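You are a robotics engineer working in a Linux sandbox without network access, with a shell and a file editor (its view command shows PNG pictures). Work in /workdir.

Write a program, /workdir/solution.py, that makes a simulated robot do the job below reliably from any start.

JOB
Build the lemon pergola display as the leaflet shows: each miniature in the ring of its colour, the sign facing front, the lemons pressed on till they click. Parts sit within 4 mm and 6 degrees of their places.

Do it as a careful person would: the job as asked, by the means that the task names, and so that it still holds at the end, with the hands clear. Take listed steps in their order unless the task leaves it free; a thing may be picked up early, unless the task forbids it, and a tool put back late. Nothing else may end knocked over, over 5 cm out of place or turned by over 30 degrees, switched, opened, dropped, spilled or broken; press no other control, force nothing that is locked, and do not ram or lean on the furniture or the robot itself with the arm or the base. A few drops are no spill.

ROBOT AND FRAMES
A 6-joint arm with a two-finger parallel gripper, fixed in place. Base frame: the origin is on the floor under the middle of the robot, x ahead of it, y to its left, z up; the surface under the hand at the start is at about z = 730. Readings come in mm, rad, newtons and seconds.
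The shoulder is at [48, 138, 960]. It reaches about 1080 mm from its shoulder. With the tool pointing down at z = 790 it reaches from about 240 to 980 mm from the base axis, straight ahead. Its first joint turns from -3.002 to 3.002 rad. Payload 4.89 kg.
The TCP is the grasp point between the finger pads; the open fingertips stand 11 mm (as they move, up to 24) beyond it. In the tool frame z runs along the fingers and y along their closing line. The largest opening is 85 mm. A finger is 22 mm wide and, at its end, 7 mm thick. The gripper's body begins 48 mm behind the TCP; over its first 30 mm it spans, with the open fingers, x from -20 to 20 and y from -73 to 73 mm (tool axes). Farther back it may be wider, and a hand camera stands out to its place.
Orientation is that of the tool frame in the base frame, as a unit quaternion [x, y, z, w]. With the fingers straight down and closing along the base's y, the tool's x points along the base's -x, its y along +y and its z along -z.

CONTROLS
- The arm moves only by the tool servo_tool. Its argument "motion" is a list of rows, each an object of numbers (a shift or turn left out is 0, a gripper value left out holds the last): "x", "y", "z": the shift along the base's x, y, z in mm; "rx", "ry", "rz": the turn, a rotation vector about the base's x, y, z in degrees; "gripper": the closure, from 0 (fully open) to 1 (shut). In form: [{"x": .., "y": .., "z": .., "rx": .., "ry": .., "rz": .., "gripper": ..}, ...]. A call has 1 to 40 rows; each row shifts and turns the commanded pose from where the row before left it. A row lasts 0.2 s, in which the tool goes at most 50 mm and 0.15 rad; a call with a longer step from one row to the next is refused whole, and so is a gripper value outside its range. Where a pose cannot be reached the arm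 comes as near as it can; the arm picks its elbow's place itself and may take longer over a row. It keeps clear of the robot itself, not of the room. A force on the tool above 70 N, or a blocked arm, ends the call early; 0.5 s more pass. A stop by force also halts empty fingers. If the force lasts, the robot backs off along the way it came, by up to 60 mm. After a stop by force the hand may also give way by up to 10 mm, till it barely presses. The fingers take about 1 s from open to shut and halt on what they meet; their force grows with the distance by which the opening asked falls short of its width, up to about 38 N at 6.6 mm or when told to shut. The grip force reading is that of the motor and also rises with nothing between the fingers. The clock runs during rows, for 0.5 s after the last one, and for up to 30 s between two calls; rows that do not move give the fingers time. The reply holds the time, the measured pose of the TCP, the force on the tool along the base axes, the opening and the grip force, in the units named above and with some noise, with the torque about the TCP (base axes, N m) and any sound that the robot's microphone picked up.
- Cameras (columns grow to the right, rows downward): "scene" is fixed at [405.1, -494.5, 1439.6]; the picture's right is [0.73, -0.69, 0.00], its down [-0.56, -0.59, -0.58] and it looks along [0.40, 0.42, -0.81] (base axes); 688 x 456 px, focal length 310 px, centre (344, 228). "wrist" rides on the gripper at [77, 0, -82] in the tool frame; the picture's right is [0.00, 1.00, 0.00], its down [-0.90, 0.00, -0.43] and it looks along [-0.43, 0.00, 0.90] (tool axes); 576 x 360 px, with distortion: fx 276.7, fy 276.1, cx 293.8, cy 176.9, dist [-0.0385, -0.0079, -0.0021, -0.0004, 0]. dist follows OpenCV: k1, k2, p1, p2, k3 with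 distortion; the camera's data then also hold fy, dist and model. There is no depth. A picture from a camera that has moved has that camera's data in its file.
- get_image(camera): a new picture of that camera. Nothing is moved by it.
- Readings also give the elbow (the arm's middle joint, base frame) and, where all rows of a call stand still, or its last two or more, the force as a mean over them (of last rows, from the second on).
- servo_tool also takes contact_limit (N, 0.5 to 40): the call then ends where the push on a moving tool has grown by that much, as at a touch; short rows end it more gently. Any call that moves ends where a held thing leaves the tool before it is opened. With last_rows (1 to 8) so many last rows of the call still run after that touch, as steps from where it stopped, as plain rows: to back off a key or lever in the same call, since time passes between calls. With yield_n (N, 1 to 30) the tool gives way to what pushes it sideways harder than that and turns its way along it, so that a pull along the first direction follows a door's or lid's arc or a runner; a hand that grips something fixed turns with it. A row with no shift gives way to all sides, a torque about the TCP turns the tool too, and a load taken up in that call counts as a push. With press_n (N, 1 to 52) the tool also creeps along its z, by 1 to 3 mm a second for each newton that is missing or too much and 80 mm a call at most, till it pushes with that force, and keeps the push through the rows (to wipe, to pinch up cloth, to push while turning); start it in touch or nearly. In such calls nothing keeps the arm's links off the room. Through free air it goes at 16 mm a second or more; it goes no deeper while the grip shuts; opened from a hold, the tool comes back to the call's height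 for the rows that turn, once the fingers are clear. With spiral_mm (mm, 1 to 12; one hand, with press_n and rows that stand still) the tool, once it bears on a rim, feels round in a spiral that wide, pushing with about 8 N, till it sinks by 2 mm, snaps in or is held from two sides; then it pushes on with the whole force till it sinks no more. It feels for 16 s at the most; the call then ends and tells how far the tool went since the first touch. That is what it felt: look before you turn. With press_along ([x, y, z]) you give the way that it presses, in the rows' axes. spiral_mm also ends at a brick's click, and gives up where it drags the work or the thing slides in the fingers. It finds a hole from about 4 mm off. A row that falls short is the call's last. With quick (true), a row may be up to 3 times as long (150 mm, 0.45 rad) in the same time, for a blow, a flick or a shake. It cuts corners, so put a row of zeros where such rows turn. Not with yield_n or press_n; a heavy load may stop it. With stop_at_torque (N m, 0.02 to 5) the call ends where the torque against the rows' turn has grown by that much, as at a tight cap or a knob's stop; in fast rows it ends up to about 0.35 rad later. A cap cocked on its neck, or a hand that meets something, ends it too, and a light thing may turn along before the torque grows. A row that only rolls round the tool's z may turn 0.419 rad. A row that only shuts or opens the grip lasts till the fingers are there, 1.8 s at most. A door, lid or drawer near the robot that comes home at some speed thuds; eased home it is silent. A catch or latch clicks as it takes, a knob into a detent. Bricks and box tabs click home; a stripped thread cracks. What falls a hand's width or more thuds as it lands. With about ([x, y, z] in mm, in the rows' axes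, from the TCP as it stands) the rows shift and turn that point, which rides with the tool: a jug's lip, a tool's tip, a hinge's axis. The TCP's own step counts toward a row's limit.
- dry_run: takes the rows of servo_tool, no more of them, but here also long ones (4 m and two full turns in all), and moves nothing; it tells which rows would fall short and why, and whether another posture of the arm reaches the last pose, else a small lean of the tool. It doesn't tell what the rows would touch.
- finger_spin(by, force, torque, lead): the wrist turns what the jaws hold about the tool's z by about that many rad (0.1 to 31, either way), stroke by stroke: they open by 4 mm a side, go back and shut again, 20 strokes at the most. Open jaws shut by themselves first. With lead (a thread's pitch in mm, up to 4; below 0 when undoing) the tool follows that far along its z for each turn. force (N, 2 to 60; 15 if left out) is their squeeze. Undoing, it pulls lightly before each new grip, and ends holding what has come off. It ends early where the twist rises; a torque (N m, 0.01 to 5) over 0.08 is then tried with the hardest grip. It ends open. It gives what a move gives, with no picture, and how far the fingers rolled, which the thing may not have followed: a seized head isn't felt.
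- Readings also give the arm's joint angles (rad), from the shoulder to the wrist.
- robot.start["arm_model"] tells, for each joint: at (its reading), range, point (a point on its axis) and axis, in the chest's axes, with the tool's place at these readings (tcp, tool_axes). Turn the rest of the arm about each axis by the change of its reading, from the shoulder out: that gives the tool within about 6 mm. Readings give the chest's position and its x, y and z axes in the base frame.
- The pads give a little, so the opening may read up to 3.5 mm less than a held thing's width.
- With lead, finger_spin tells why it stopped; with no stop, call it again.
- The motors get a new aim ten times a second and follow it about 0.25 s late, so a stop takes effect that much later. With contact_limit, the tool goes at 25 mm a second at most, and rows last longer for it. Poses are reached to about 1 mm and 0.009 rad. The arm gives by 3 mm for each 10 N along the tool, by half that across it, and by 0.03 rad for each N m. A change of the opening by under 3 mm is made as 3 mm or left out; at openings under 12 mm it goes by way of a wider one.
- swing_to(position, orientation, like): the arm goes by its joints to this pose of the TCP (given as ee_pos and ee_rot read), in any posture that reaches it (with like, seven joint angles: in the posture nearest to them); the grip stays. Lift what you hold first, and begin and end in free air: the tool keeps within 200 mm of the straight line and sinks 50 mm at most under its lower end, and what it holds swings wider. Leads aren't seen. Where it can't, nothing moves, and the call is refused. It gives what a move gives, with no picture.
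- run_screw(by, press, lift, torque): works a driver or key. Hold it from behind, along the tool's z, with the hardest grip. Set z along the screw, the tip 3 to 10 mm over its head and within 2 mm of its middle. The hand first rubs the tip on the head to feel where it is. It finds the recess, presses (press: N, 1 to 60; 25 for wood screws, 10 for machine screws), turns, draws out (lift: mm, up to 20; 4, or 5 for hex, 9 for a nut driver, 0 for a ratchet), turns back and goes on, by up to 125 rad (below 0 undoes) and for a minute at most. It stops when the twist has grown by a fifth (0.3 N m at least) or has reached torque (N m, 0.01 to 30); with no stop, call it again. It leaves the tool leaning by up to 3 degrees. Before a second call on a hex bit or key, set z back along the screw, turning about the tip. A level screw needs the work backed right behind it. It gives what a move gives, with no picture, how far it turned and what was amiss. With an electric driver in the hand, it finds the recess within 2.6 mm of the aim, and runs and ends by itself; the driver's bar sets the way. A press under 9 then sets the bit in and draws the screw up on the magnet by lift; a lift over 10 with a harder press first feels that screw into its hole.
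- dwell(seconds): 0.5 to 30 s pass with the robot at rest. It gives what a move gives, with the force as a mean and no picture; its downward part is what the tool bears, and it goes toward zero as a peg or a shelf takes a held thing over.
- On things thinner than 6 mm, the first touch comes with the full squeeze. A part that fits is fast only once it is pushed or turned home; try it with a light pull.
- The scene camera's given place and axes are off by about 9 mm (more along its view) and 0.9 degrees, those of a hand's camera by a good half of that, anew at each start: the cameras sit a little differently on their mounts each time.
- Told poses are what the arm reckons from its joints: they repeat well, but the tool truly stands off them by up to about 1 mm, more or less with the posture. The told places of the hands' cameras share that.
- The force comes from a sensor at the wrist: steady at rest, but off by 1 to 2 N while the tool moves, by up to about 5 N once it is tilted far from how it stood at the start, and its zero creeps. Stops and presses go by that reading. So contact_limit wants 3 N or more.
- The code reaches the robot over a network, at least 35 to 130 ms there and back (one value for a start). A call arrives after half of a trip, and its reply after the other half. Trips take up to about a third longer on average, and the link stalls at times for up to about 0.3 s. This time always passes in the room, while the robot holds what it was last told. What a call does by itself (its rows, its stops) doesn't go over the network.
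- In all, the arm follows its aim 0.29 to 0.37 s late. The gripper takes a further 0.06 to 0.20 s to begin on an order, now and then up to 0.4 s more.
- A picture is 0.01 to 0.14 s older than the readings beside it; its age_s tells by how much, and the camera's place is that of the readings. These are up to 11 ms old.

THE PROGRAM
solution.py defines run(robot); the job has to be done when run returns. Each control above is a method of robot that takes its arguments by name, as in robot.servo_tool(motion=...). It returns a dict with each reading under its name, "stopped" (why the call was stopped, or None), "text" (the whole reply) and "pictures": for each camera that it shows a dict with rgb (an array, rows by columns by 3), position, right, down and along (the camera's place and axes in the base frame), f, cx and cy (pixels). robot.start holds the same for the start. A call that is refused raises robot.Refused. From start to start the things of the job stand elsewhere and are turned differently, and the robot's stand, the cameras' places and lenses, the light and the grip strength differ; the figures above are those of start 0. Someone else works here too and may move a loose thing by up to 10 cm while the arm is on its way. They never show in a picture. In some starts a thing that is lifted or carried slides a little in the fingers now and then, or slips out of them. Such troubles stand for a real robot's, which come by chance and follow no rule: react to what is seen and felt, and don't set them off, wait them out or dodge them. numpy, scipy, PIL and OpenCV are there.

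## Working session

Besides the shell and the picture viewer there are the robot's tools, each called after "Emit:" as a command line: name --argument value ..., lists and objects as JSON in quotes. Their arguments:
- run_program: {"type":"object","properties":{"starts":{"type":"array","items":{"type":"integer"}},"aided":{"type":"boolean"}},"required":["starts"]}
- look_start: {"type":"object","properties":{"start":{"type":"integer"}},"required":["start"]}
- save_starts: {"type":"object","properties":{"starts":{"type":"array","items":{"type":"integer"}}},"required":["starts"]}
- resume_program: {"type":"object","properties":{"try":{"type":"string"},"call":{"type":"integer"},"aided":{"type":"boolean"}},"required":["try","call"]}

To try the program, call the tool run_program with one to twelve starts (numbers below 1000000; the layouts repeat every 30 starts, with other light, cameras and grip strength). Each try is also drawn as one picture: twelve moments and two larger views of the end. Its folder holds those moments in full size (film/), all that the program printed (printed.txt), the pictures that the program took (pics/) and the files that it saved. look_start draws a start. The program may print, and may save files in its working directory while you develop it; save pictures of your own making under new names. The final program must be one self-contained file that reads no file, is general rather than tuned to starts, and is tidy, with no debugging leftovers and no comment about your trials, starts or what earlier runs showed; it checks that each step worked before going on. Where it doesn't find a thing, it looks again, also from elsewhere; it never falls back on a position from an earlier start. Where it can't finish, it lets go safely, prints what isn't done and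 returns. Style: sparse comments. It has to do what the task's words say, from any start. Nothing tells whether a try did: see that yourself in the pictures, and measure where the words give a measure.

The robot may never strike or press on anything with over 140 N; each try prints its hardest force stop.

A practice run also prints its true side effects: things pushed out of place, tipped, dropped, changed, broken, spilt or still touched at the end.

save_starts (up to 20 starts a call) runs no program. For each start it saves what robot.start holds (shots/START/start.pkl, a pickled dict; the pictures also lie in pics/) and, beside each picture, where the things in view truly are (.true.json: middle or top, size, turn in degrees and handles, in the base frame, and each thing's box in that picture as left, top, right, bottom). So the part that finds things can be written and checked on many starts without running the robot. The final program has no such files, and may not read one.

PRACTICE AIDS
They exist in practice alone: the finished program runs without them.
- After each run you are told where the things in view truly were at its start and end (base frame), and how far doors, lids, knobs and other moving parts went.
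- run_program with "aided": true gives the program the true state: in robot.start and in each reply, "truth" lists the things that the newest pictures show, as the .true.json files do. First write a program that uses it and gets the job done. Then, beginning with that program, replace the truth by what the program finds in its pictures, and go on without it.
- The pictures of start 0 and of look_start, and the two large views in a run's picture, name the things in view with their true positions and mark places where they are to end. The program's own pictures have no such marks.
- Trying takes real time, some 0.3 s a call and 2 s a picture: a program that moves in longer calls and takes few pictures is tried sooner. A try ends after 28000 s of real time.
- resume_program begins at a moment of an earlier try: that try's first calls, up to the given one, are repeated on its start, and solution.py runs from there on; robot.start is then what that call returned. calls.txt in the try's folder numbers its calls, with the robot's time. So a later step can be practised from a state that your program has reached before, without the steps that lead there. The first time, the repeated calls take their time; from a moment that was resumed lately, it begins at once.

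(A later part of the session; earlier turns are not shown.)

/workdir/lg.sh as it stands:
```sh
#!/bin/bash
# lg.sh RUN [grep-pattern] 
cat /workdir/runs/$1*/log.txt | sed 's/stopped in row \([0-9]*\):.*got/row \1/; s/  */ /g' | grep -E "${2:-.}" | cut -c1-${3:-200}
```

```bash
cd /workdir && cat src/h_build.py
```

```text
# ---------------------------------------------------------------- handling

BACK, LIFT = 65.0, 40.0


def between_pads(shape, T):
    """A part's pose in the tool frame, once the closing pads have centred it and turned it flat against them."""
    if isinstance(shape, Turned):
        R = swing(T[:3, 2], T[:3, 2] * [1, 0, 1])
    else:
        face = T[:3, 1 + np.abs(T[1, 1:3]).argmax()]
        R = swing(face, Y * np.sign(face[1]))
    T = shift(z=15) @ R @ shift(z=-15) @ T
    return shift(y=-apply(T, shape.middle)[1]) @ T


class Handler(Bench):
    """Takes parts up and puts them down."""

    def inspect(self, thing):
        """Looks at a loose part from two sides and updates it and its neighbours; gives the views."""
        views = [self.look_at(thing)]
        views.append(self.look_at(thing, views))
        z, blockers = self.fixtures[0].pose[2, 3], self.standing(thing)
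        place = shift(*thing.middle[:2], z) @ turn(Z, heading(thing.pose[:, 2 if thing.shape is LEMON else 0]))
        under = boxes_of([*self.fixtures[2:], self.plinth])
        rivals = [Thing(thing.shape, T) for T in ways_to_rest(thing.shape, place, under)]
        seen, merit = identify([thing] + rivals, views, blockers, 7.0, True)
        note('inspect', thing, seen.middle, seen.middle - thing.middle, 'tilt', angle(seen.pose[:3, 2], Z), 'merit', merit, things=[seen], views=views)  # DEV
        if merit < thing.shape.likely:
            self.misses.append(copy.copy(thing))
            raise Trouble(f"the {thing} is not where it was")
        thing.pose = seen.pose
        for other in self.neighbours(thing, 50):
            blockers = self.standing(other)
            seen = refit(other, views, blockers, 3.0, 0.5)
            if merit_of(seen, views, blockers) > max(other.shape.likely, merit_of(other, views, blockers) + 0.05):
                other.pose = seen.pose
        return views

    def neighbours(self, thing, reach):
        gaps = [(gap(t.boxes, apply(thing.pose, thing.shape.skin), reach), t) for t in self.loose if t is not thing]
        return [t for room, t in sorted(gaps, key=lambda g: g[0]) if room < reach]

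    def lying_on(self, thing):
        """The loose parts that a thing would take along when it is lifted."""
        above = np.vstack([apply(shift(z=z) @ thing.pose, thing.shape.skin) for z in (8, 16, 24)])
        return [t for t in self.neighbours(thing, 20) if gap(t.boxes, above) < -2 and t.middle[2] > thing.middle[2]]

    def best_pose(self, choices, opening, boxes, rise, bound):
        """Of choices (cost, tool pose), the cheapest at which the hand can come, grip and leave."""
        options, now = [], self.arm.kin.solve(self.arm.aim)
        for cost, T in choices:
            cost += (angle(T[:3, 2], -Z) / 30) ** 2
            q = self.arm.kin.solve(T) if cost < bound else None
            if q is not None:
                wrist = 0.1 * abs(q[5]) + (0 if now is None else 0.05 * abs(q[5] - now[5]))
                options.append((cost + wrist + 3 * (abs(q[5]) > 2.85), T))
        best = (bound, None)
        for cost, T in sorted(options, key=lambda o: o[0]):
            if cost >= best[0]:
                break
            ways = (shift(z=rise) @ T, T @ shift(z=-BACK), shift(z=6) @ T, T @ shift(z=-25), shift(z=rise / 2) @ T)
            reached = all(self.arm.kin.solve(P) is not None for P in ways[:2])
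            room = np.inf if reached and self.clearance(T, opening, boxes) > 0.7 else 0
            for P in ways:
                if room > 1:
                    room = min(room, self.clearance(P, opening, boxes))
            if room > 1 and cost + max(0, 16 / room - 2) < best[0]:
                best = cost + max(0, 16 / room - 2), T
        return best

    def plan(self, thing, goals, rise, askew=14, bound=30.0):
        """The best way to take a part to one of the goals: (cost, hold, pose to pick, pose to place), or None.

        The fingers may meet a bar askew by so many degrees, since they turn it as they close.
        """
        shape, boxes, best = thing.shape, self.obstacles(thing), None
        if isinstance(shape, Turned):
            starts = [(0, T) for T in variants(shape, thing.pose)]
        else:
            starts = [(abs(a) / 5, rolled(shape, thing.pose, a)) for a in range(-askew, askew + 1, 7)]
        for hold in holds_for(shape, quarter_of(thing)):
            if hold.cost >= bound:
                break
            first, pick = self.best_pose([(cost, T @ hold.tool) for cost, T in starts], hold.opening, boxes, LIFT,
                                         bound - hold.cost)
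            if pick is not None:
                second, place = self.best_pose([(0, T @ hold.tool) for T in goals], hold.opening, boxes, rise,
                                               bound - hold.cost - first)
                if place is not None:
                    bound = hold.cost + first + second
                    best = bound, hold, pick, place
        return best

    def pick(self, thing, hold, T, views):
        """Grips a part with the tool at T and lifts it."""
        arm = self.arm
        arm.grip(hold.opening)
        self.travel(T @ shift(z=-BACK))
        arm.resync()
        view, blockers = self.look(), self.standing(thing)
        seen = refit(thing, views + [view], blockers, doubt=0.3)
        merit = merit_of(seen, [view], blockers)
        note('hover', seen.middle - thing.middle, 'merit', merit, things=[seen], views=[view])  # DEV
        if merit < 0.7 * thing.shape.likely:
            raise Trouble(f"the {thing} is not where it was")
        T, thing.pose = shift(*seen.middle - thing.middle) @ T, seen.pose
        near = T @ shift(z=8 - BACK)
        arm.send(arm.path(arm.aim, near, 8) + arm.path(near, T, 5), contact_limit=6)
        if apply(inv(T), arm.pose[:3, 3])[2] < -3.5:
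            arm.go(T @ shift(z=-BACK), 10)
            raise Trouble(f"the fingers met something on their way to the {thing}")
        arm.grip(0)
        note('shut', arm.opening, arm.reply["force"], (arm.pose - T)[:3, 3])  # DEV
        if not -4.5 < arm.opening - hold.width < 7.5:
            arm.grip(max(hold.opening, arm.opening + 8))
            arm.go(T @ shift(z=-BACK), 10)
            raise Trouble(f"the fingers did not close on the {thing}")
        self.loose.remove(thing)
        self.held = Thing(thing.shape, between_pads(thing.shape, inv(arm.pose) @ thing.pose), thing.colour)
        self.hold, self.origin = hold, self.in_hand().pose
        if not arm.go(shift(z=LIFT) @ arm.aim, 5, contact_limit=30):
            raise Trouble(f"the {thing} did not come away")

    def in_hand(self):
        """The held part, in the base frame."""
        return Thing(self.held.shape, self.arm.pose @ self.held.pose, self.held.colour)

    def holding(self):
        return self.held is not None and self.arm.opening > 0.55 * self.hold.width

    def sight(self, T):
        """Finds how the part sits in the fingers, from pictures at T and beside it; gives them."""
        boxes, views = self.obstacles(), []
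        asides = [shift(x, y, 8) @ T for x, y in product((-9, 9), repeat=2)]
        for pose in (max(asides, key=lambda P: self.clearance(P, self.arm.opening, boxes, self.load())), T):
            self.travel(pose)
            if not self.holding():
                raise Trouble(f"the {self.held} has slipped out")
            views.append(self.look())
        view = copy.copy(views[1])
        view.twin = views[0]
        part, pads = self.in_hand(), self.arm.pose @ shift(z=15)
        blockers, free = self.standing(), 1.0 if part.shape is LEMON else 0.02
        firm = fit(part.shape, part.pose, [view], (0.3, 0.2, free, 0.003, free / 25, 0.003), 0, blockers, pads)
        slid = fit(part.shape, part.pose, [view], (3, 0.3, 3, 0.006, 0.06, 0.006), 10, blockers, pads)
        for (T, merit), tag in zip((firm, slid), ('firm', 'slid')): note('in hand', tag, (inv(pads) @ T @ inv(part.pose) @ pads)[:3, 3], np.degrees(rotvec(inv(pads) @ T @ inv(part.pose) @ pads)), 'merit', merit, things=[Thing(part.shape, T), part], views=views)  # DEV
        self.held.pose = inv(self.arm.pose) @ (slid if slid[1] > firm[1] + 0.07 else firm)[0]
        return views

    def release(self):
        """Opens the fingers and draws them back; gives the part as it was let go."""
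        self.arm.ease()
        part = self.in_hand()
        self.arm.grip(max(self.hold.opening, self.arm.opening + 7))
        self.held = None
        self.arm.go(self.arm.aim @ shift(z=-BACK), 10)
        return part

    def set_down(self, goal):
        """Puts the held part down at a pose, as a loose part."""
        self.sight(shift(z=LIFT) @ goal @ inv(self.held.pose))
        T = goal @ inv(self.held.pose)
        self.arm.creep(shift(z=25) @ T, self.held.pose[:3, 3])
        self.arm.push(4, 27.5)
        note('set down', self.arm.pose[2, 3] - T[2, 3])  # DEV
        self.loose.append(settled(self.release()))

    def free_places(self, thing, R):
        """Poses with the turn R, at any heading, on bare stretches of the table and the trays; handiest first."""
        shape, places = thing.shape, []
        points = apply(R, skin([(np.eye(4), shape.size / 2)], 20))
        for ground in (self.fixtures[0], *self.fixtures[2:]):
            B, half = ground.boxes[0]
            others = [b for b in self.obstacles(thing) if b[0][2, 3] + b[1][2] > B[2, 3] + half[2] + 2]
            far = [min(half[0], 380 - half[0]), half[1]]
            for x, y, yaw in product(*[np.arange(-h, f, 35) for h, f in zip(half, far)], range(0, 180, 30)):
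                T = shift(x, y, half[2] - points[:, 2].min()) @ turn(Z, yaw)
                flat = apply(T, points)[:, :2]
                reach = norm((B @ T)[:2, 3] - self.arm.kin.base[:2])
                if 420 < reach < 860 and (flat > 12 - half[:2]).all() and (flat < np.subtract(far, 12)).all():
                    room = gap(others, apply(B @ T, points), 60)
                    if room > 12:
                        places.append((abs(reach - 640) / 10 - room, B @ T))
        return [T @ turn(Z, yaw) @ R @ shift(*-shape.middle)
                for _, T in sorted(places, key=lambda p: p[0])[:25] for yaw in (0, 180)]


# ---------------------------------------------------------------- building

class Builder(Handler):
    """Puts the parts in their places, in the order of the leaflet."""

    trouble = "a part would not stay in its place"

    def track(self, views):
        """Follows the plinth, and the parts on it, in views that show it."""
        blockers = self.standing(self.plinth) + (self.in_hand().boxes if self.held else [])
        T, merit = fit(PLINTH, self.plinth.pose, views, (3, 3, 1, 0, 0, 0.02), 5, blockers)
        count = support(PLINTH, T, views, blockers)[1]
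        note('  track', (T - self.plinth.pose)[:3, 3], heading(T[:, 0]) - heading(self.plinth.pose[:, 0]), (merit, count), things=[Thing(PLINTH, T)], views=views)  # DEV
        if count > 60:
            if merit < 0.45:
                raise Trouble("the plinth is not where it was")
            self.shift_display(T)

    def target(self, site):
        """The tool pose that puts the held part in its place."""
        goal = nearest_variant(site.shape, site.pose(self.plinth.pose), self.in_hand().pose)
        return goal @ inv(self.held.pose)

    def insert(self, site, attempt):
        """Lets the held part down into its place; tells whether it went in. Later attempts feel about for it."""
        arm, shape = self.arm, site.shape
        self.travel(shift(z=site.sink + 12) @ self.target(site))
        self.track([self.look()])
        T, foot, clicks = self.target(site), self.held.pose[:3, 3].copy(), arm.clicks
        if shape in (RAFTER, SIGN):
            T = shift(*site.pose(self.plinth.pose)[:3, 0] * (0, 0, 2, -2, 4, -4)[attempt]) @ T
        arm.creep(shift(z=site.sink + 3) @ T, foot)

        def high():
            return (apply(arm.pose, foot) - apply(T, foot))[2]

        def entered():
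            return high() < site.sink - 2

        def seated():
            return arm.clicks > clicks if shape is LEMON else high() < (1.8 if shape is BOTTLE else 3.2)

        arm.push(5, site.sink + 10)
        note('lowered', 'high', high(), (apply(arm.pose, foot) - apply(T, foot))[:2], arm.reply["force"], arm.reply["wrist_torque"])  # DEV
        if not seated() and shape is not RAFTER and (entered() or shape in (BOTTLE, POST)):
            arm.push(11, high() + 10)
            note('pushed', 'high', high(), (apply(arm.pose, foot) - apply(T, foot))[:2], arm.reply["force"], arm.reply["wrist_torque"])  # DEV
        if attempt >= 2 and not entered():
            arm.send([arm.aim] * 3, press_n=10, press_along=[0, 0, -1], spiral_mm=1 + attempt)
            note('spiral', 'high', high(), (apply(arm.pose, foot) - apply(T, foot))[:2], arm.reply["force"], arm.reply["text"][-300:])  # DEV
            arm.resync()
        if not seated() and entered() and (isinstance(shape, Turned) or (attempt >= 2 and shape is not RAFTER)):
            arm.push(26 if shape in (BOTTLE, POST) else 18, high() + 15)
            note('pushed hard', 'high', high(), (apply(arm.pose, foot) - apply(T, foot))[:2], arm.reply["force"], arm.reply["wrist_torque"])  # DEV
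        if shape is LEMON and not seated() and high() < 6:
            # It may be let go for a harder press only if it really is on the pin.
            part = refit(self.in_hand(), [self.look()], self.standing(), 6.0, 0.5)
            return norm(part.pose[:3, 3] - apply(T, foot) - 2 * Z) < 4.5
        return seated() or (shape is BOTTLE and high() < 5)

    def put(self, site, place):
        """Carries the held part over its place and works it in."""
        top = max(apply(t.pose, t.shape.skin)[:, 2].max() for t in self.built())
        above = self.raised(place, place[2, 3] + top + 20 - apply(place, self.load())[:, 2].min())
        for attempt in range(6):
            self.track(self.sight(above)[1:])
            if self.insert(site, attempt):
                return
            self.arm.go(shift(z=site.sink + 14) @ self.arm.aim, 4)
        raise Trouble(f"the {self.held} does not go in")

    def press_home(self, site):
        """Presses on top of a part with the shut fingers, a lemon until it clicks."""
        arm, part = self.arm, site.part
        tall = part.shape.skin[:, 2].max()
        top = apply(part.pose, (0, 0, tall))
        tools = [(0, shift(*top) @ downward(yaw, pitch) @ shift(z=-fingertip(0)))
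                 for yaw in range(0, 360, 15) for pitch in (0, 10)]
        T = self.best_pose(tools, 0, self.obstacles(part), 20, 30)[1]
        if T is None:
            return
        self.travel(T @ shift(z=-BACK))
        arm.grip(0)
        arm.creep(shift(z=8) @ T, fingertip(0) * Z)
        arm.push(4, 30)
        seated, clicks = apply(site.pose(self.plinth.pose), (0, 0, tall))[2], arm.clicks
        note('touch', apply(arm.pose, fingertip(0) * Z)[2] - seated, arm.reply["force"])  # DEV
        for force in (20, 35, 50) if part.shape is LEMON else (20, 35):
            arm.send([arm.aim] * 6, press_n=force, press_along=[0, 0, -1])
            high = apply(arm.pose, fingertip(0) * Z)[2] - seated
            note('press', force, 'high', high, arm.reply["force"], arm.clicks - clicks)  # DEV
            if arm.clicks > clicks or (part.shape is not LEMON and high < 1):
                break
        arm.resync()
        arm.go(shift(z=BACK) @ arm.aim, 10)
        arm.resync()
        site.clicked = part.shape is LEMON and arm.clicks > clicks

    def bears(self, site):
        return any(site in other.on for other in self.sites if other.part)

    def judge(self, site, views, slack):
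        """What the views tell of a placed part: it is "good", "high", "astray" or "gone"; None where they are unclear."""
        part, shape = site.part, site.shape
        nominal, blockers = self.plinth.pose @ site.plan, self.standing(part)
        guesses = [(0, part.pose), (0.03, site.pose(self.plinth.pose))]
        if not self.bears(site):
            guesses.append((0.06, shift(z=site.sink / 2) @ guesses[1][1]))
        fits = [(doubt, refit(Thing(shape, T, part.colour), views, blockers, 3.0)) for doubt, T in guesses]
        seen = max(fits, key=lambda f: merit_of(f[1], views, blockers) - f[0])[1]
        merit = merit_of(seen, views, blockers)
        T = nearest_variant(shape, seen.pose, nominal)
        off = seen.middle - apply(nominal, shape.middle)
        askew = np.degrees(norm(rotvec(T @ inv(nearest_variant(shape, nominal, T)))))
        note('measure', part, inv(self.plinth.pose)[:3, :3] @ off, askew, 'merit', merit, things=[seen], views=views)  # DEV
        if merit < shape.likely:
            shown = np.mean([view.sees(apply(part.pose, shape.marks[0][1]), blockers) for view in views])
            faint = support(shape, seen.pose, views, blockers)[0] < 0.45
            return "gone" if merit < 0.2 and faint and shown > 0.4 else None
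        part.pose = T
        in_line = norm(off[:2]) < (5 if site.on else 3) and askew < 4.8
        if site.clicked or (in_line and abs(off[2]) < slack):
            return "good"
        return "high" if shape is LEMON or (in_line and off[2] > 0 and shape is not RAFTER) else "astray"

    def confirm(self, site, slack=2.0):
        """Checks that the part sits in its place, and presses it home where it stands high."""
        views, verdict = [self.look()], None
        for presses in range(3):
            views.append(self.look_at(site.part, views))
            self.track(views[-2:])
            verdict = self.judge(site, views[-2:], slack if presses == 0 else 3.2)
            if site.shape is LEMON and not site.clicked and verdict != "gone":
                verdict = "high"
            if verdict == "high" and presses < 2:
                self.press_home(site)
                views = [self.look()]
            elif verdict:
                break
        site.doubtful = verdict != "good"
        if verdict and site.doubtful and not self.bears(site) and (site.shape is not LEMON or verdict == "gone"):
            self.loose.append(site.part)
            site.part, site.clicked = None, False
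        if verdict == "gone":
            raise Trouble(f"the {site} has fallen")

    def review(self):
        """Looks at the whole display from three sides, and near by at each part that does not seem right."""
        views = []
        for _ in range(3):
            views.append(self.look_at(Thing(DISPLAY, self.plinth.pose), views, 270))
        self.track(views)
        for site in self.sites:
            if site.doubtful or (not self.bears(site) and self.judge(site, views, 3.2) not in ("good", None)):
                self.confirm(site, 3.2)

    def direct(self, thing, site):
        """The plan that takes a part straight to its place, or None."""
        if (thing.shape, thing.colour, quarter_of(thing)) == (site.shape, site.colour, 0) and not self.lying_on(thing):
            return self.plan(thing, variants(site.shape, site.pose(self.plinth.pose)), site.sink + 15, bound=16)
        return None

    def choose(self, site):
        """The loose part to take next: one that lies in the site's way, or else the handiest one for it.

        A rafter on its side goes first, while there is room to right it.
        """
        def cost(thing):
            if thing.shape is RAFTER and quarter_of(thing) and not self.lying_on(thing):
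                return -1
            return (self.direct(thing, site) or [99])[0]

        room = np.vstack([apply(shift(z=z) @ site.pose(self.plinth.pose), site.shape.skin) for z in (0, 15, 30)])
        things = ([t for t in self.loose if gap(t.boxes, room) < 1]
                  or [t for t in self.loose if (t.shape, t.colour) == (site.shape, site.colour)])
        if not things:
            raise Trouble(f"no {Thing(site.shape, None, site.colour)} is to be seen")
        return min(things, key=cost)

    def stopovers(self, thing, site):
        """Poses in which to leave a part so that it is better to take than it is now."""
        shape, quarter = thing.shape, quarter_of(thing)
        if isinstance(shape, Turned):
            return self.free_places(thing, np.eye(4) if shape is BOTTLE else placed(thing.pose, 0))
        if shape is not site.shape or quarter == 0:
            return self.free_places(thing, turn(X, 90 * quarter))
        way = 1 if quarter == 1 else -1
        if shape is RAFTER and quarter != 2:
            return [rolled(shape, T @ shift(y=y, z=7.5), 22 * way)
                    for T in variants(shape, site.pose(self.plinth.pose)) for y in (-16, 16)]
        return [shift(z=z) @ T for T in self.free_places(thing, turn(X, 90 * quarter - 56 * way)) for z in (0, 5)]

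    def rearrange(self, thing, site, views):
        """Moves a part that can't go straight to its place, or else one that is in its way."""
        for other in self.lying_on(thing) or [thing] + self.neighbours(thing, 40)[:3]:
            if other is not thing or self.view is not views[-1]:
                views = self.inspect(other)
            plan = self.plan(other, self.stopovers(other, site), LIFT, askew=35)
            if plan:
                _, hold, pick, place = plan
                note('stage', other, plan[0], 'tilts', angle(pick[:3, 2], -Z), angle(place[:3, 2], -Z), 'open', hold.opening, hold.tool[:3, 3], 'to', place[:3, 3])  # DEV
                self.pick(other, hold, pick, views)
                return self.set_down(place @ inv(hold.tool))
        raise Trouble(f"the {thing} can't be taken")

    def advance(self, site):
        """Fills a site, or prepares for that."""
        thing = self.choose(site)
        views = self.inspect(thing)
        plan = self.direct(thing, site)
        if plan is None:
            return self.rearrange(thing, site, views)
        _, hold, pick, place = plan
        note('plan', plan[0], 'tilts', angle(pick[:3, 2], -Z), angle(place[:3, 2], -Z), 'open', hold.opening, hold.tool[:3, 3])  # DEV
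        self.pick(thing, hold, pick, views)
        clicks = self.arm.clicks
        self.put(site, place)
        site.part, site.clicked = self.release(), site.shape is LEMON and self.arm.clicks > clicks
        self.confirm(site)

    def let_go(self):
        """Puts a part that is still in the fingers back where it came from, or else on a bare spot."""
        if self.holding():
            for goal in [self.origin] + self.free_places(self.held, placed(self.origin, 0))[:12]:
                with suppress(Trouble):
                    return self.set_down(goal)
            if self.holding():
                self.arm.push(4, 400)
                self.loose.append(self.release())
        self.held = None

    def build(self):
        """Works until all sites are filled and looked over, or one step has failed too often."""
        tries, lost = Counter(), False
        while True:
            site = next((site for site in self.sites if not site.part), None)
            tries[site] += 1
            if tries[site] > (10 if site else 3):
                return
            try:
                if lost:
                    self.let_go()
                    self.survey()
                    lost = False
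                checkpoint(self)  # DEV
                if site:
                    self.advance(site)
                else:
                    self.review()
                    if not self.wanted():
                        return
            except Trouble as trouble:
                note('TROUBLE', trouble); self.troubles += 1  # DEV
                if self.troubles > MAX_TROUBLES: return  # DEV
                self.trouble, lost = trouble, True

    def stand_back(self):
        with suppress(Trouble):
            self.let_go()
            self.travel(placed(downward(), apply(self.fixtures[0].pose, (20, 60, 330))), 85)


def run(robot):
    builder = Builder(robot)
    builder.troubles = 0  # DEV
    try:
        builder.settle_in()
    except Trouble as trouble:
        print(f"Nothing is built: {trouble}.")
        return
    builder.build()
    builder.stand_back()
    for site in builder.sites:
        if site.part and site.doubtful:
            print(f"Not sure: the {site} may not sit right.")
    missing = Counter(str(Thing(shape, None, colour)) for shape, colour in builder.wanted())
    if missing:
        print(f"Not placed: {', '.join(f'{count} x {name}' for name, count in missing.items())}; {builder.trouble}.")
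    else:
        print("All parts are placed.")


MAX_TROUBLES = 5  # DEV
```

Emit:
run_program --starts '[3,7,0,1,5]'

```text
start 3: the program ran to its end; ended at 1027 s after 576 calls; force stops 0; side effects: none; picture: runs/021_start3/film.png
truly, at the start (base frame, mm): tiled pergola plinth middle [769.0, -160.0, 744.0], turned -2.0 degrees; chestnut post middle [848.0, 271.0, 831.0], turned -90.0 degrees; chestnut post middle [848.0, 203.0, 831.0], turned -90.0 degrees; chestnut post middle [848.0, 135.0, 831.0], turned -90.0 degrees; chestnut post middle [848.0, 67.0, 831.0], turned -90.0 degrees; notched beam middle [908.0, -482.0, 754.0], turned -93.0 degrees; notched beam middle [860.0, -479.0, 754.0], turned -93.0 degrees; pergola rafter middle [723.0, -306.0, 735.0], turned -93.0 degrees; pergola rafter middle [722.0, -407.0, 754.0], turned -93.0 degrees; pergola rafter middle [726.0, -473.0, 754.0], turned -94.0 degrees; pergola rafter middle [716.0, -506.0, 754.0], turned -93.0 degrees; lemon display miniature middle [753.0, 112.0, 789.0], turned -77.0 degrees; melon display miniature middle [753.0, 283.0, 789.0], turned -110.0 degrees; pistachio display miniature middle [753.0, 55.0, 789.0], turned -66.0 degrees; aniseed display miniature middle [753.0, 169.0, 789.0], turned -88.0 degrees; berry display miniature middle [753.0, 226.0, 789.0], turned -99.0 degrees
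truly, at the end (base frame, mm): tiled pergola plinth middle [769.0, -160.0, 744.0], turned -2.0 degrees; chestnut post middle [881.0, -110.0, 829.0], turned -122.0 degrees; chestnut post middle [661.0, -100.0, 829.0], turned -122.0 degrees; chestnut post middle [657.0, -210.0, 829.0], turned -122.0 degrees; chestnut post middle [876.0, -220.0, 829.0], turned -107.0 degrees; notched beam middle [771.0, -105.0, 901.0], turned -2.0 degrees; notched beam middle [767.0, -215.0, 901.0], turned -2.0 degrees; pergola rafter middle [697.0, -157.0, 905.0], turned -2.0 degrees; pergola rafter middle [745.0, -160.0, 905.0], turned 178.0 degrees; pergola rafter middle [793.0, -161.0, 905.0], turned 178.0 degrees; pergola rafter middle [841.0, -163.0, 905.0], turned 178.0 degrees; lemon display miniature middle [683.0, -152.0, 801.0], turned -94.0 degrees; melon display miniature middle [726.0, -153.0, 801.0], turned -143.0 degrees; pistachio display miniature middle [770.0, -154.0, 801.0], turned -83.0 degrees; aniseed display miniature middle [812.0, -156.0, 801.0], turned -120.0 degrees; berry display miniature middle [854.0, -158.0, 801.0], turned -131.0 degrees
All parts are placed.
calls 576 cpu 84

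start 7: the program ran to its end; ended at 863 s after 492 calls; force stops 0; side effects: none; picture: runs/021_start7/film.png
truly, at the start (base frame, mm): tiled pergola plinth middle [830.0, -143.0, 744.0], turned -89.0 degrees; chestnut post middle [898.0, 271.0, 831.0], turned -90.0 degrees; chestnut post middle [898.0, 203.0, 831.0], turned -90.0 degrees; chestnut post middle [898.0, 135.0, 831.0], turned -90.0 degrees; chestnut post middle [898.0, 67.0, 831.0], turned -90.0 degrees; notched beam middle [997.0, -494.0, 738.0], turned -88.0 degrees; notched beam middle [880.0, -483.0, 754.0], turned -92.0 degrees; pergola rafter middle [780.0, -348.0, 754.0], turned 69.0 degrees; pergola rafter middle [741.0, -413.0, 754.0], turned -92.0 degrees; pergola rafter middle [702.0, -459.0, 754.0], turned 72.0 degrees; pergola rafter middle [737.0, -513.0, 754.0], turned -92.0 degrees; lemon display miniature middle [803.0, 112.0, 789.0], turned -77.0 degrees; melon display miniature middle [794.0, 274.0, 789.0], turned 4.0 degrees; pistachio display miniature middle [803.0, 55.0, 789.0], turned -66.0 degrees; aniseed display miniature middle [803.0, 169.0, 789.0], turned -88.0 degrees; berry display miniature middle [803.0, 226.0, 789.0], turned -99.0 degrees
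truly, at the end (base frame, mm): tiled pergola plinth middle [830.0, -143.0, 744.0], turned -89.0 degrees; chestnut post middle [883.0, -32.0, 829.0], turned -104.0 degrees; chestnut post middle [887.0, -252.0, 829.0], turned -119.0 degrees; chestnut post middle [773.0, -34.0, 829.0], turned -104.0 degrees; chestnut post middle [776.0, -253.0, 829.0], turned -119.0 degrees; notched beam middle [997.0, -494.0, 738.0], turned -88.0 degrees; notched beam middle [775.0, -144.0, 901.0], turned -89.0 degrees; pergola rafter middle [780.0, -349.0, 754.0], turned 70.0 degrees; pergola rafter middle [741.0, -414.0, 754.0], turned -92.0 degrees; pergola rafter middle [702.0, -460.0, 754.0], turned 72.0 degrees; pergola rafter middle [737.0, -513.0, 754.0], turned -92.0 degrees; lemon display miniature middle [834.0, -57.0, 801.0], turned -91.0 degrees; melon display miniature middle [834.0, -99.0, 801.0], turned -41.0 degrees; pistachio display miniature middle [834.0, -142.0, 801.0], turned -110.0 degrees; aniseed display miniature middle [835.0, -185.0, 801.0], turned -131.0 degrees; berry display miniature middle [837.0, -228.0, 801.0], turned -157.0 degrees
Not placed: 1 x beam, 4 x rafter, 4 x lemon; the beam can't be taken.
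calls 492 cpu 123

start 0: the program ran to its end; ended at 1155 s after 665 calls; force stops 0; side effects: none; picture: runs/021_start0/film.png
truly, at the start (base frame, mm): tiled pergola plinth middle [635.0, -128.0, 744.0], turned -13.0 degrees; chestnut post middle [758.0, 317.0, 831.0], turned -95.0 degrees; chestnut post middle [752.0, 250.0, 831.0], turned -95.0 degrees; chestnut post middle [746.0, 182.0, 831.0], turned -95.0 degrees; chestnut post middle [740.0, 114.0, 831.0], turned -95.0 degrees; notched beam middle [788.0, -411.0, 754.0], turned -90.0 degrees; notched beam middle [740.0, -411.0, 754.0], turned -90.0 degrees; pergola rafter middle [598.0, -296.0, 754.0], turned -90.0 degrees; pergola rafter middle [598.0, -346.0, 754.0], turned -90.0 degrees; pergola rafter middle [627.0, -404.0, 754.0], turned -91.0 degrees; pergola rafter middle [838.0, -352.0, 738.0], turned 166.0 degrees; lemon display miniature middle [650.0, 167.0, 789.0], turned -82.0 degrees; melon display miniature middle [664.0, 337.0, 789.0], turned -115.0 degrees; pistachio display miniature middle [645.0, 110.0, 789.0], turned -71.0 degrees; aniseed display miniature middle [654.0, 224.0, 789.0], turned -93.0 degrees; berry display miniature middle [659.0, 281.0, 789.0], turned -104.0 degrees
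truly, at the end (base frame, mm): tiled pergola plinth middle [635.0, -128.0, 744.0], turned -13.0 degrees; chestnut post middle [515.0, -158.0, 829.0], turned -133.0 degrees; chestnut post middle [539.0, -50.0, 829.0], turned -132.0 degrees; chestnut post middle [754.0, -99.0, 829.0], turned -122.0 degrees; chestnut post middle [730.0, -206.0, 829.0], turned -124.0 degrees; notched beam middle [623.0, -182.0, 901.0], turned -12.0 degrees; notched beam middle [647.0, -74.0, 901.0], turned -12.0 degrees; pergola rafter middle [565.0, -112.0, 905.0], turned 167.0 degrees; pergola rafter middle [659.0, -133.0, 905.0], turned -13.0 degrees; pergola rafter middle [612.0, -122.0, 905.0], turned 167.0 degrees; pergola rafter middle [706.0, -144.0, 905.0], turned -13.0 degrees; lemon display miniature middle [552.0, -105.0, 801.0], turned -109.0 degrees; melon display miniature middle [594.0, -113.0, 801.0], turned -161.0 degrees; pistachio display miniature middle [635.0, -123.0, 801.0], turned -98.0 degrees; aniseed display miniature middle [678.0, -132.0, 801.0], turned -135.0 degrees; berry display miniature middle [719.0, -142.0, 801.0], turned -147.0 degrees
Not placed: 1 x lemon; the lemon can't be taken.
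calls 665 cpu 126

start 1: the program ran to its end; ended at 1260 s after 752 calls; force stops 0; side effects: none; picture: runs/021_start1/film.png
truly, at the start (base frame, mm): tiled pergola plinth middle [631.0, -94.0, 744.0], turned 44.0 degrees; chestnut post middle [748.0, 321.0, 831.0], turned -90.0 degrees; chestnut post middle [748.0, 253.0, 831.0], turned -90.0 degrees; chestnut post middle [748.0, 185.0, 831.0], turned -90.0 degrees; chestnut post middle [748.0, 117.0, 831.0], turned -90.0 degrees; notched beam middle [873.0, -457.0, 738.0], turned 71.0 degrees; notched beam middle [756.0, -475.0, 754.0], turned 104.0 degrees; pergola rafter middle [589.0, -313.0, 754.0], turned -89.0 degrees; pergola rafter middle [590.0, -363.0, 754.0], turned -89.0 degrees; pergola rafter middle [591.0, -413.0, 754.0], turned -89.0 degrees; pergola rafter middle [592.0, -463.0, 754.0], turned -89.0 degrees; lemon display miniature middle [653.0, 162.0, 789.0], turned -77.0 degrees; melon display miniature middle [653.0, 333.0, 789.0], turned -110.0 degrees; pistachio display miniature middle [653.0, 105.0, 789.0], turned -66.0 degrees; aniseed display miniature middle [653.0, 219.0, 789.0], turned -88.0 degrees; berry display miniature middle [653.0, 276.0, 789.0], turned -99.0 degrees
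truly, at the end (base frame, mm): tiled pergola plinth middle [631.0, -94.0, 744.0], turned 44.0 degrees; chestnut post middle [590.0, -210.0, 829.0], turned -152.0 degrees; chestnut post middle [670.0, 22.0, 829.0], turned -109.0 degrees; chestnut post middle [513.0, -132.0, 829.0], turned -117.0 degrees; chestnut post middle [748.0, -57.0, 829.0], turned -105.0 degrees; notched beam middle [592.0, -54.0, 901.0], turned 44.0 degrees; notched beam middle [669.0, -133.0, 901.0], turned 44.0 degrees; pergola rafter middle [579.0, -144.0, 905.0], turned -136.0 degrees; pergola rafter middle [614.0, -110.0, 905.0], turned 44.0 degrees; pergola rafter middle [648.0, -77.0, 905.0], turned -136.0 degrees; pergola rafter middle [683.0, -43.0, 905.0], turned -136.0 degrees; lemon display miniature middle [566.0, -151.0, 801.0], turned -107.0 degrees; melon display miniature middle [596.0, -121.0, 801.0], turned -126.0 degrees; pistachio display miniature middle [626.0, -91.0, 801.0], turned -67.0 degrees; aniseed display miniature middle [657.0, -60.0, 801.0], turned -104.0 degrees; berry display miniature middle [689.0, -31.0, 801.0], turned -114.0 degrees
All parts are placed.
calls 752 cpu 121

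start 5: the program ran to its end; ended at 1296 s after 740 calls; force stops 0; side effects: none; picture: runs/021_start5/film.png
truly, at the start (base frame, mm): tiled pergola plinth middle [622.0, 49.0, 744.0], turned -109.0 degrees; chestnut post middle [763.0, 470.0, 831.0], turned -91.0 degrees; chestnut post middle [762.0, 402.0, 831.0], turned -91.0 degrees; chestnut post middle [761.0, 334.0, 831.0], turned -91.0 degrees; chestnut post middle [760.0, 266.0, 831.0], turned -91.0 degrees; notched beam middle [838.0, -307.0, 744.0], turned 57.0 degrees; notched beam middle [739.0, -271.0, 754.0], turned -92.0 degrees; pergola rafter middle [601.0, -150.0, 754.0], turned -92.0 degrees; pergola rafter middle [599.0, -200.0, 754.0], turned -92.0 degrees; pergola rafter middle [583.0, -292.0, 754.0], turned 99.0 degrees; pergola rafter middle [713.0, -248.0, 746.0], turned -3.0 degrees; lemon display miniature middle [666.0, 313.0, 789.0], turned -78.0 degrees; melon display miniature middle [668.0, 484.0, 789.0], turned -111.0 degrees; pistachio display miniature middle [665.0, 256.0, 789.0], turned -67.0 degrees; aniseed display miniature middle [666.0, 370.0, 789.0], turned -89.0 degrees; berry display miniature middle [667.0, 427.0, 789.0], turned -100.0 degrees
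truly, at the end (base frame, mm): tiled pergola plinth middle [622.0, 49.0, 744.0], turned -109.0 degrees; chestnut post middle [709.0, 135.0, 829.0], turned -110.0 degrees; chestnut post middle [535.0, -38.0, 829.0], turned -142.0 degrees; chestnut post middle [605.0, 171.0, 829.0], turned -91.0 degrees; chestnut post middle [638.0, -73.0, 829.0], turned -110.0 degrees; notched beam middle [570.0, 67.0, 901.0], turned -109.0 degrees; notched beam middle [674.0, 31.0, 901.0], turned -109.0 degrees; pergola rafter middle [646.0, 117.0, 905.0], turned -109.0 degrees; pergola rafter middle [630.0, 72.0, 905.0], turned -109.0 degrees; pergola rafter middle [615.0, 26.0, 905.0], turned 71.0 degrees; pergola rafter middle [599.0, -19.0, 905.0], turned -109.0 degrees; lemon display miniature middle [655.0, 129.0, 801.0], turned -96.0 degrees; melon display miniature middle [641.0, 88.0, 801.0], turned -114.0 degrees; pistachio display miniature middle [626.0, 48.0, 801.0], turned -131.0 degrees; aniseed display miniature middle [613.0, 7.0, 801.0], turned -168.0 degrees; berry display miniature middle [599.0, -33.0, 801.0], turned -178.0 degrees
All parts are placed.
calls 740 cpu 111
```

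```bash
cd /workdir; for s in 3 7 0 1 5; do echo "=== $s"; ./lg.sh 021_start$s 'TROUBLE|STOP|CRASH|stage|set down|surveyed|spiral|touch|thud|crash|pop|press ' 200; done
```

```text
=== 3
 335 607.2 stage rafter 11.96 tilts 0.14 68.00 open 23 [12.0 25.5 0.0] to [658.2 -143.2 921.7]
 347 641.9 set down 1.02
=== 7
 49 99.6 STOP None [-5.9 1.5 24.0] [0.3 0.2 14.6] []
 52 104.9 STOP None [-0.5 0.0 -0.6] [-0.5 0.4 -13.2] []
 169 302.4 TROUBLE there is no clear way for the arm
 175 310.6 set down 10.81
 201 341.9 surveyed 15 15 [-0.1 -0.1 0.2]
 211 379.4 TROUBLE there is no clear way for the arm
 220 390.4 set down 11.61
 244 417.3 surveyed 15 15 [0.1 -0.0 0.0]
 254 454.2 TROUBLE there is no clear way for the arm
 261 463.0 set down 17.03
 287 490.8 surveyed 15 15 [0.0 0.0 0.2]
 437 767.4 TROUBLE the beam can't be taken
 461 795.0 surveyed 9 9 [-0.3 0.5 0.1]
 465 811.8 TROUBLE the beam can't be taken
 487 839.0 surveyed 9 9 [0.4 0.1 0.0]
 491 855.0 TROUBLE the beam can't be taken
=== 0
 246 457.1 STOP stopped in row 5: the held thing left the tool; the commanded pose is now the measured one [-0.4 0.1 -0.3] [220.6 309.1 -31.5] [stopped in row 5: the held thing left the tool; the comm
 246 457.1 TROUBLE the arm was stopped on its way (stopped in row 5: the held thing left the tool; the commanded pose is now the measured one)
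 270 482.0 surveyed 12 12 [0.1 -0.0 0.2]
 552 998.9 TROUBLE the lemon can't be taken
 576 1025.8 surveyed 1 1 [0.4 -0.2 0.1]
 580 1036.0 TROUBLE the lemon can't be taken
 604 1063.4 surveyed 1 1 [-0.1 0.4 0.1]
 608 1074.2 TROUBLE the lemon can't be taken
 632 1101.7 surveyed 1 1 [-0.1 -0.1 0.3]
 636 1110.5 TROUBLE the lemon can't be taken
 660 1138.2 surveyed 1 1 [0.3 -0.2 0.0]
 664 1148.3 TROUBLE the lemon can't be taken
=== 1
 548 884.9 touch 0.47 [-0.7 -0.2 1.0]
 549 886.8 press 20 high -0.93 [-0.3 0.4 18.9] 1
 619 1009.2 spiral high 13.83 [0.3 -1.4] [-0.8 -0.9 7.6] s: [-0.188, 0.354, 0.0, 2.505, 3.756, 2.32, 0.499]
the tool went since the first touch: [0.6, -1.9, -0.1]
 629 1035.2 spiral high 13.44 [0.3 -1.0] [-1.1 -1.2 6.1] : [-0.182, 0.342, 0.0, 2.496, 3.709, 2.335, 0.531]
the tool went since the first touch: [1.2, -0.6, -0.1]
 642 1063.9 spiral high 13.20 [2.1 3.3] [-1.0 -1.6 8.6] es: [-0.194, 0.346, 0.0, 2.517, 3.77, 2.285, 0.476]
the tool went since the first touch: [2.4, 4.2, -0.2]
 655 1092.5 spiral high 13.60 [-0.5 6.0] [-1.2 -1.0 7.7] es: [-0.175, 0.326, 0.0, 2.505, 3.693, 2.32, 0.522]
the tool went since the first touch: [0.4, 5.8, -0.2]
 656 1094.6 TROUBLE the lemon does not go in
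 664 1113.7 set down -1.69
 688 1142.8 surveyed 2 2 [-0.1 -0.1 0.0]
=== 5
 279 497.1 TROUBLE the beam is not where it was
 303 522.1 surveyed 10 10 [-0.5 -0.2 0.0]
 502 879.6 spiral high 12.37 [2.0 -0.3] [1.5 -0.7 9.9] es: [0.143, 0.213, 0.0, 2.327, 3.327, 1.74, 0.161]
the tool went since the first touch: [1.8, -0.3, -0.2]
 512 905.1 spiral high 13.00 [1.3 0.8] [1.3 -0.8 6.6] .115, 0.195, 0.0, 2.335, 3.311, 1.672, 0.105]
the tool went since the first touch: [0.6, 0.7, 0.1]
 525 933.5 spiral high 12.62 [-4.7 1.1] [1.3 -1.1 7.5] s: [0.134, 0.194, 0.0, 2.346, 3.323, 1.709, 0.134]
the tool went since the first touch: [-4.8, 1.7, -0.1]
 538 962.1 spiral high 12.79 [-6.7 1.2] [1.2 -1.5 8.7] s: [0.133, 0.194, 0.0, 2.356, 3.342, 1.705, 0.138]
the tool went since the first touch: [-6.2, 1.3, -0.2]
 539 964.1 TROUBLE the lemon does not go in
 548 978.9 set down -0.32
 574 1008.4 surveyed 4 4 [0.2 -0.2 -0.1]
 617 1079.5 spiral high 11.98 [2.5 -1.1] [0.9 -1.3 8.7] 33, 0.204, 0.0, 2.325, 3.304, 1.719, 0.157]
the tool went since the first touch: [2.5, -0.7, -0.1]
 630 1107.7 spiral high 13.06 [0.8 0.9] [1.1 -1.1 8.2] gles: [0.117, 0.19, 0.0, 2.328, 3.285, 1.677, 0.115]
the tool went since the first touch: [0.9, 0.9, 0.0]
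 640 1133.2 spiral high 12.62 [-4.5 2.6] [1.0 -2.2 8.7] es: [0.141, 0.183, 0.0, 2.328, 3.267, 1.719, 0.148]
the tool went since the first touch: [-4.6, 2.6, 0.0]
```

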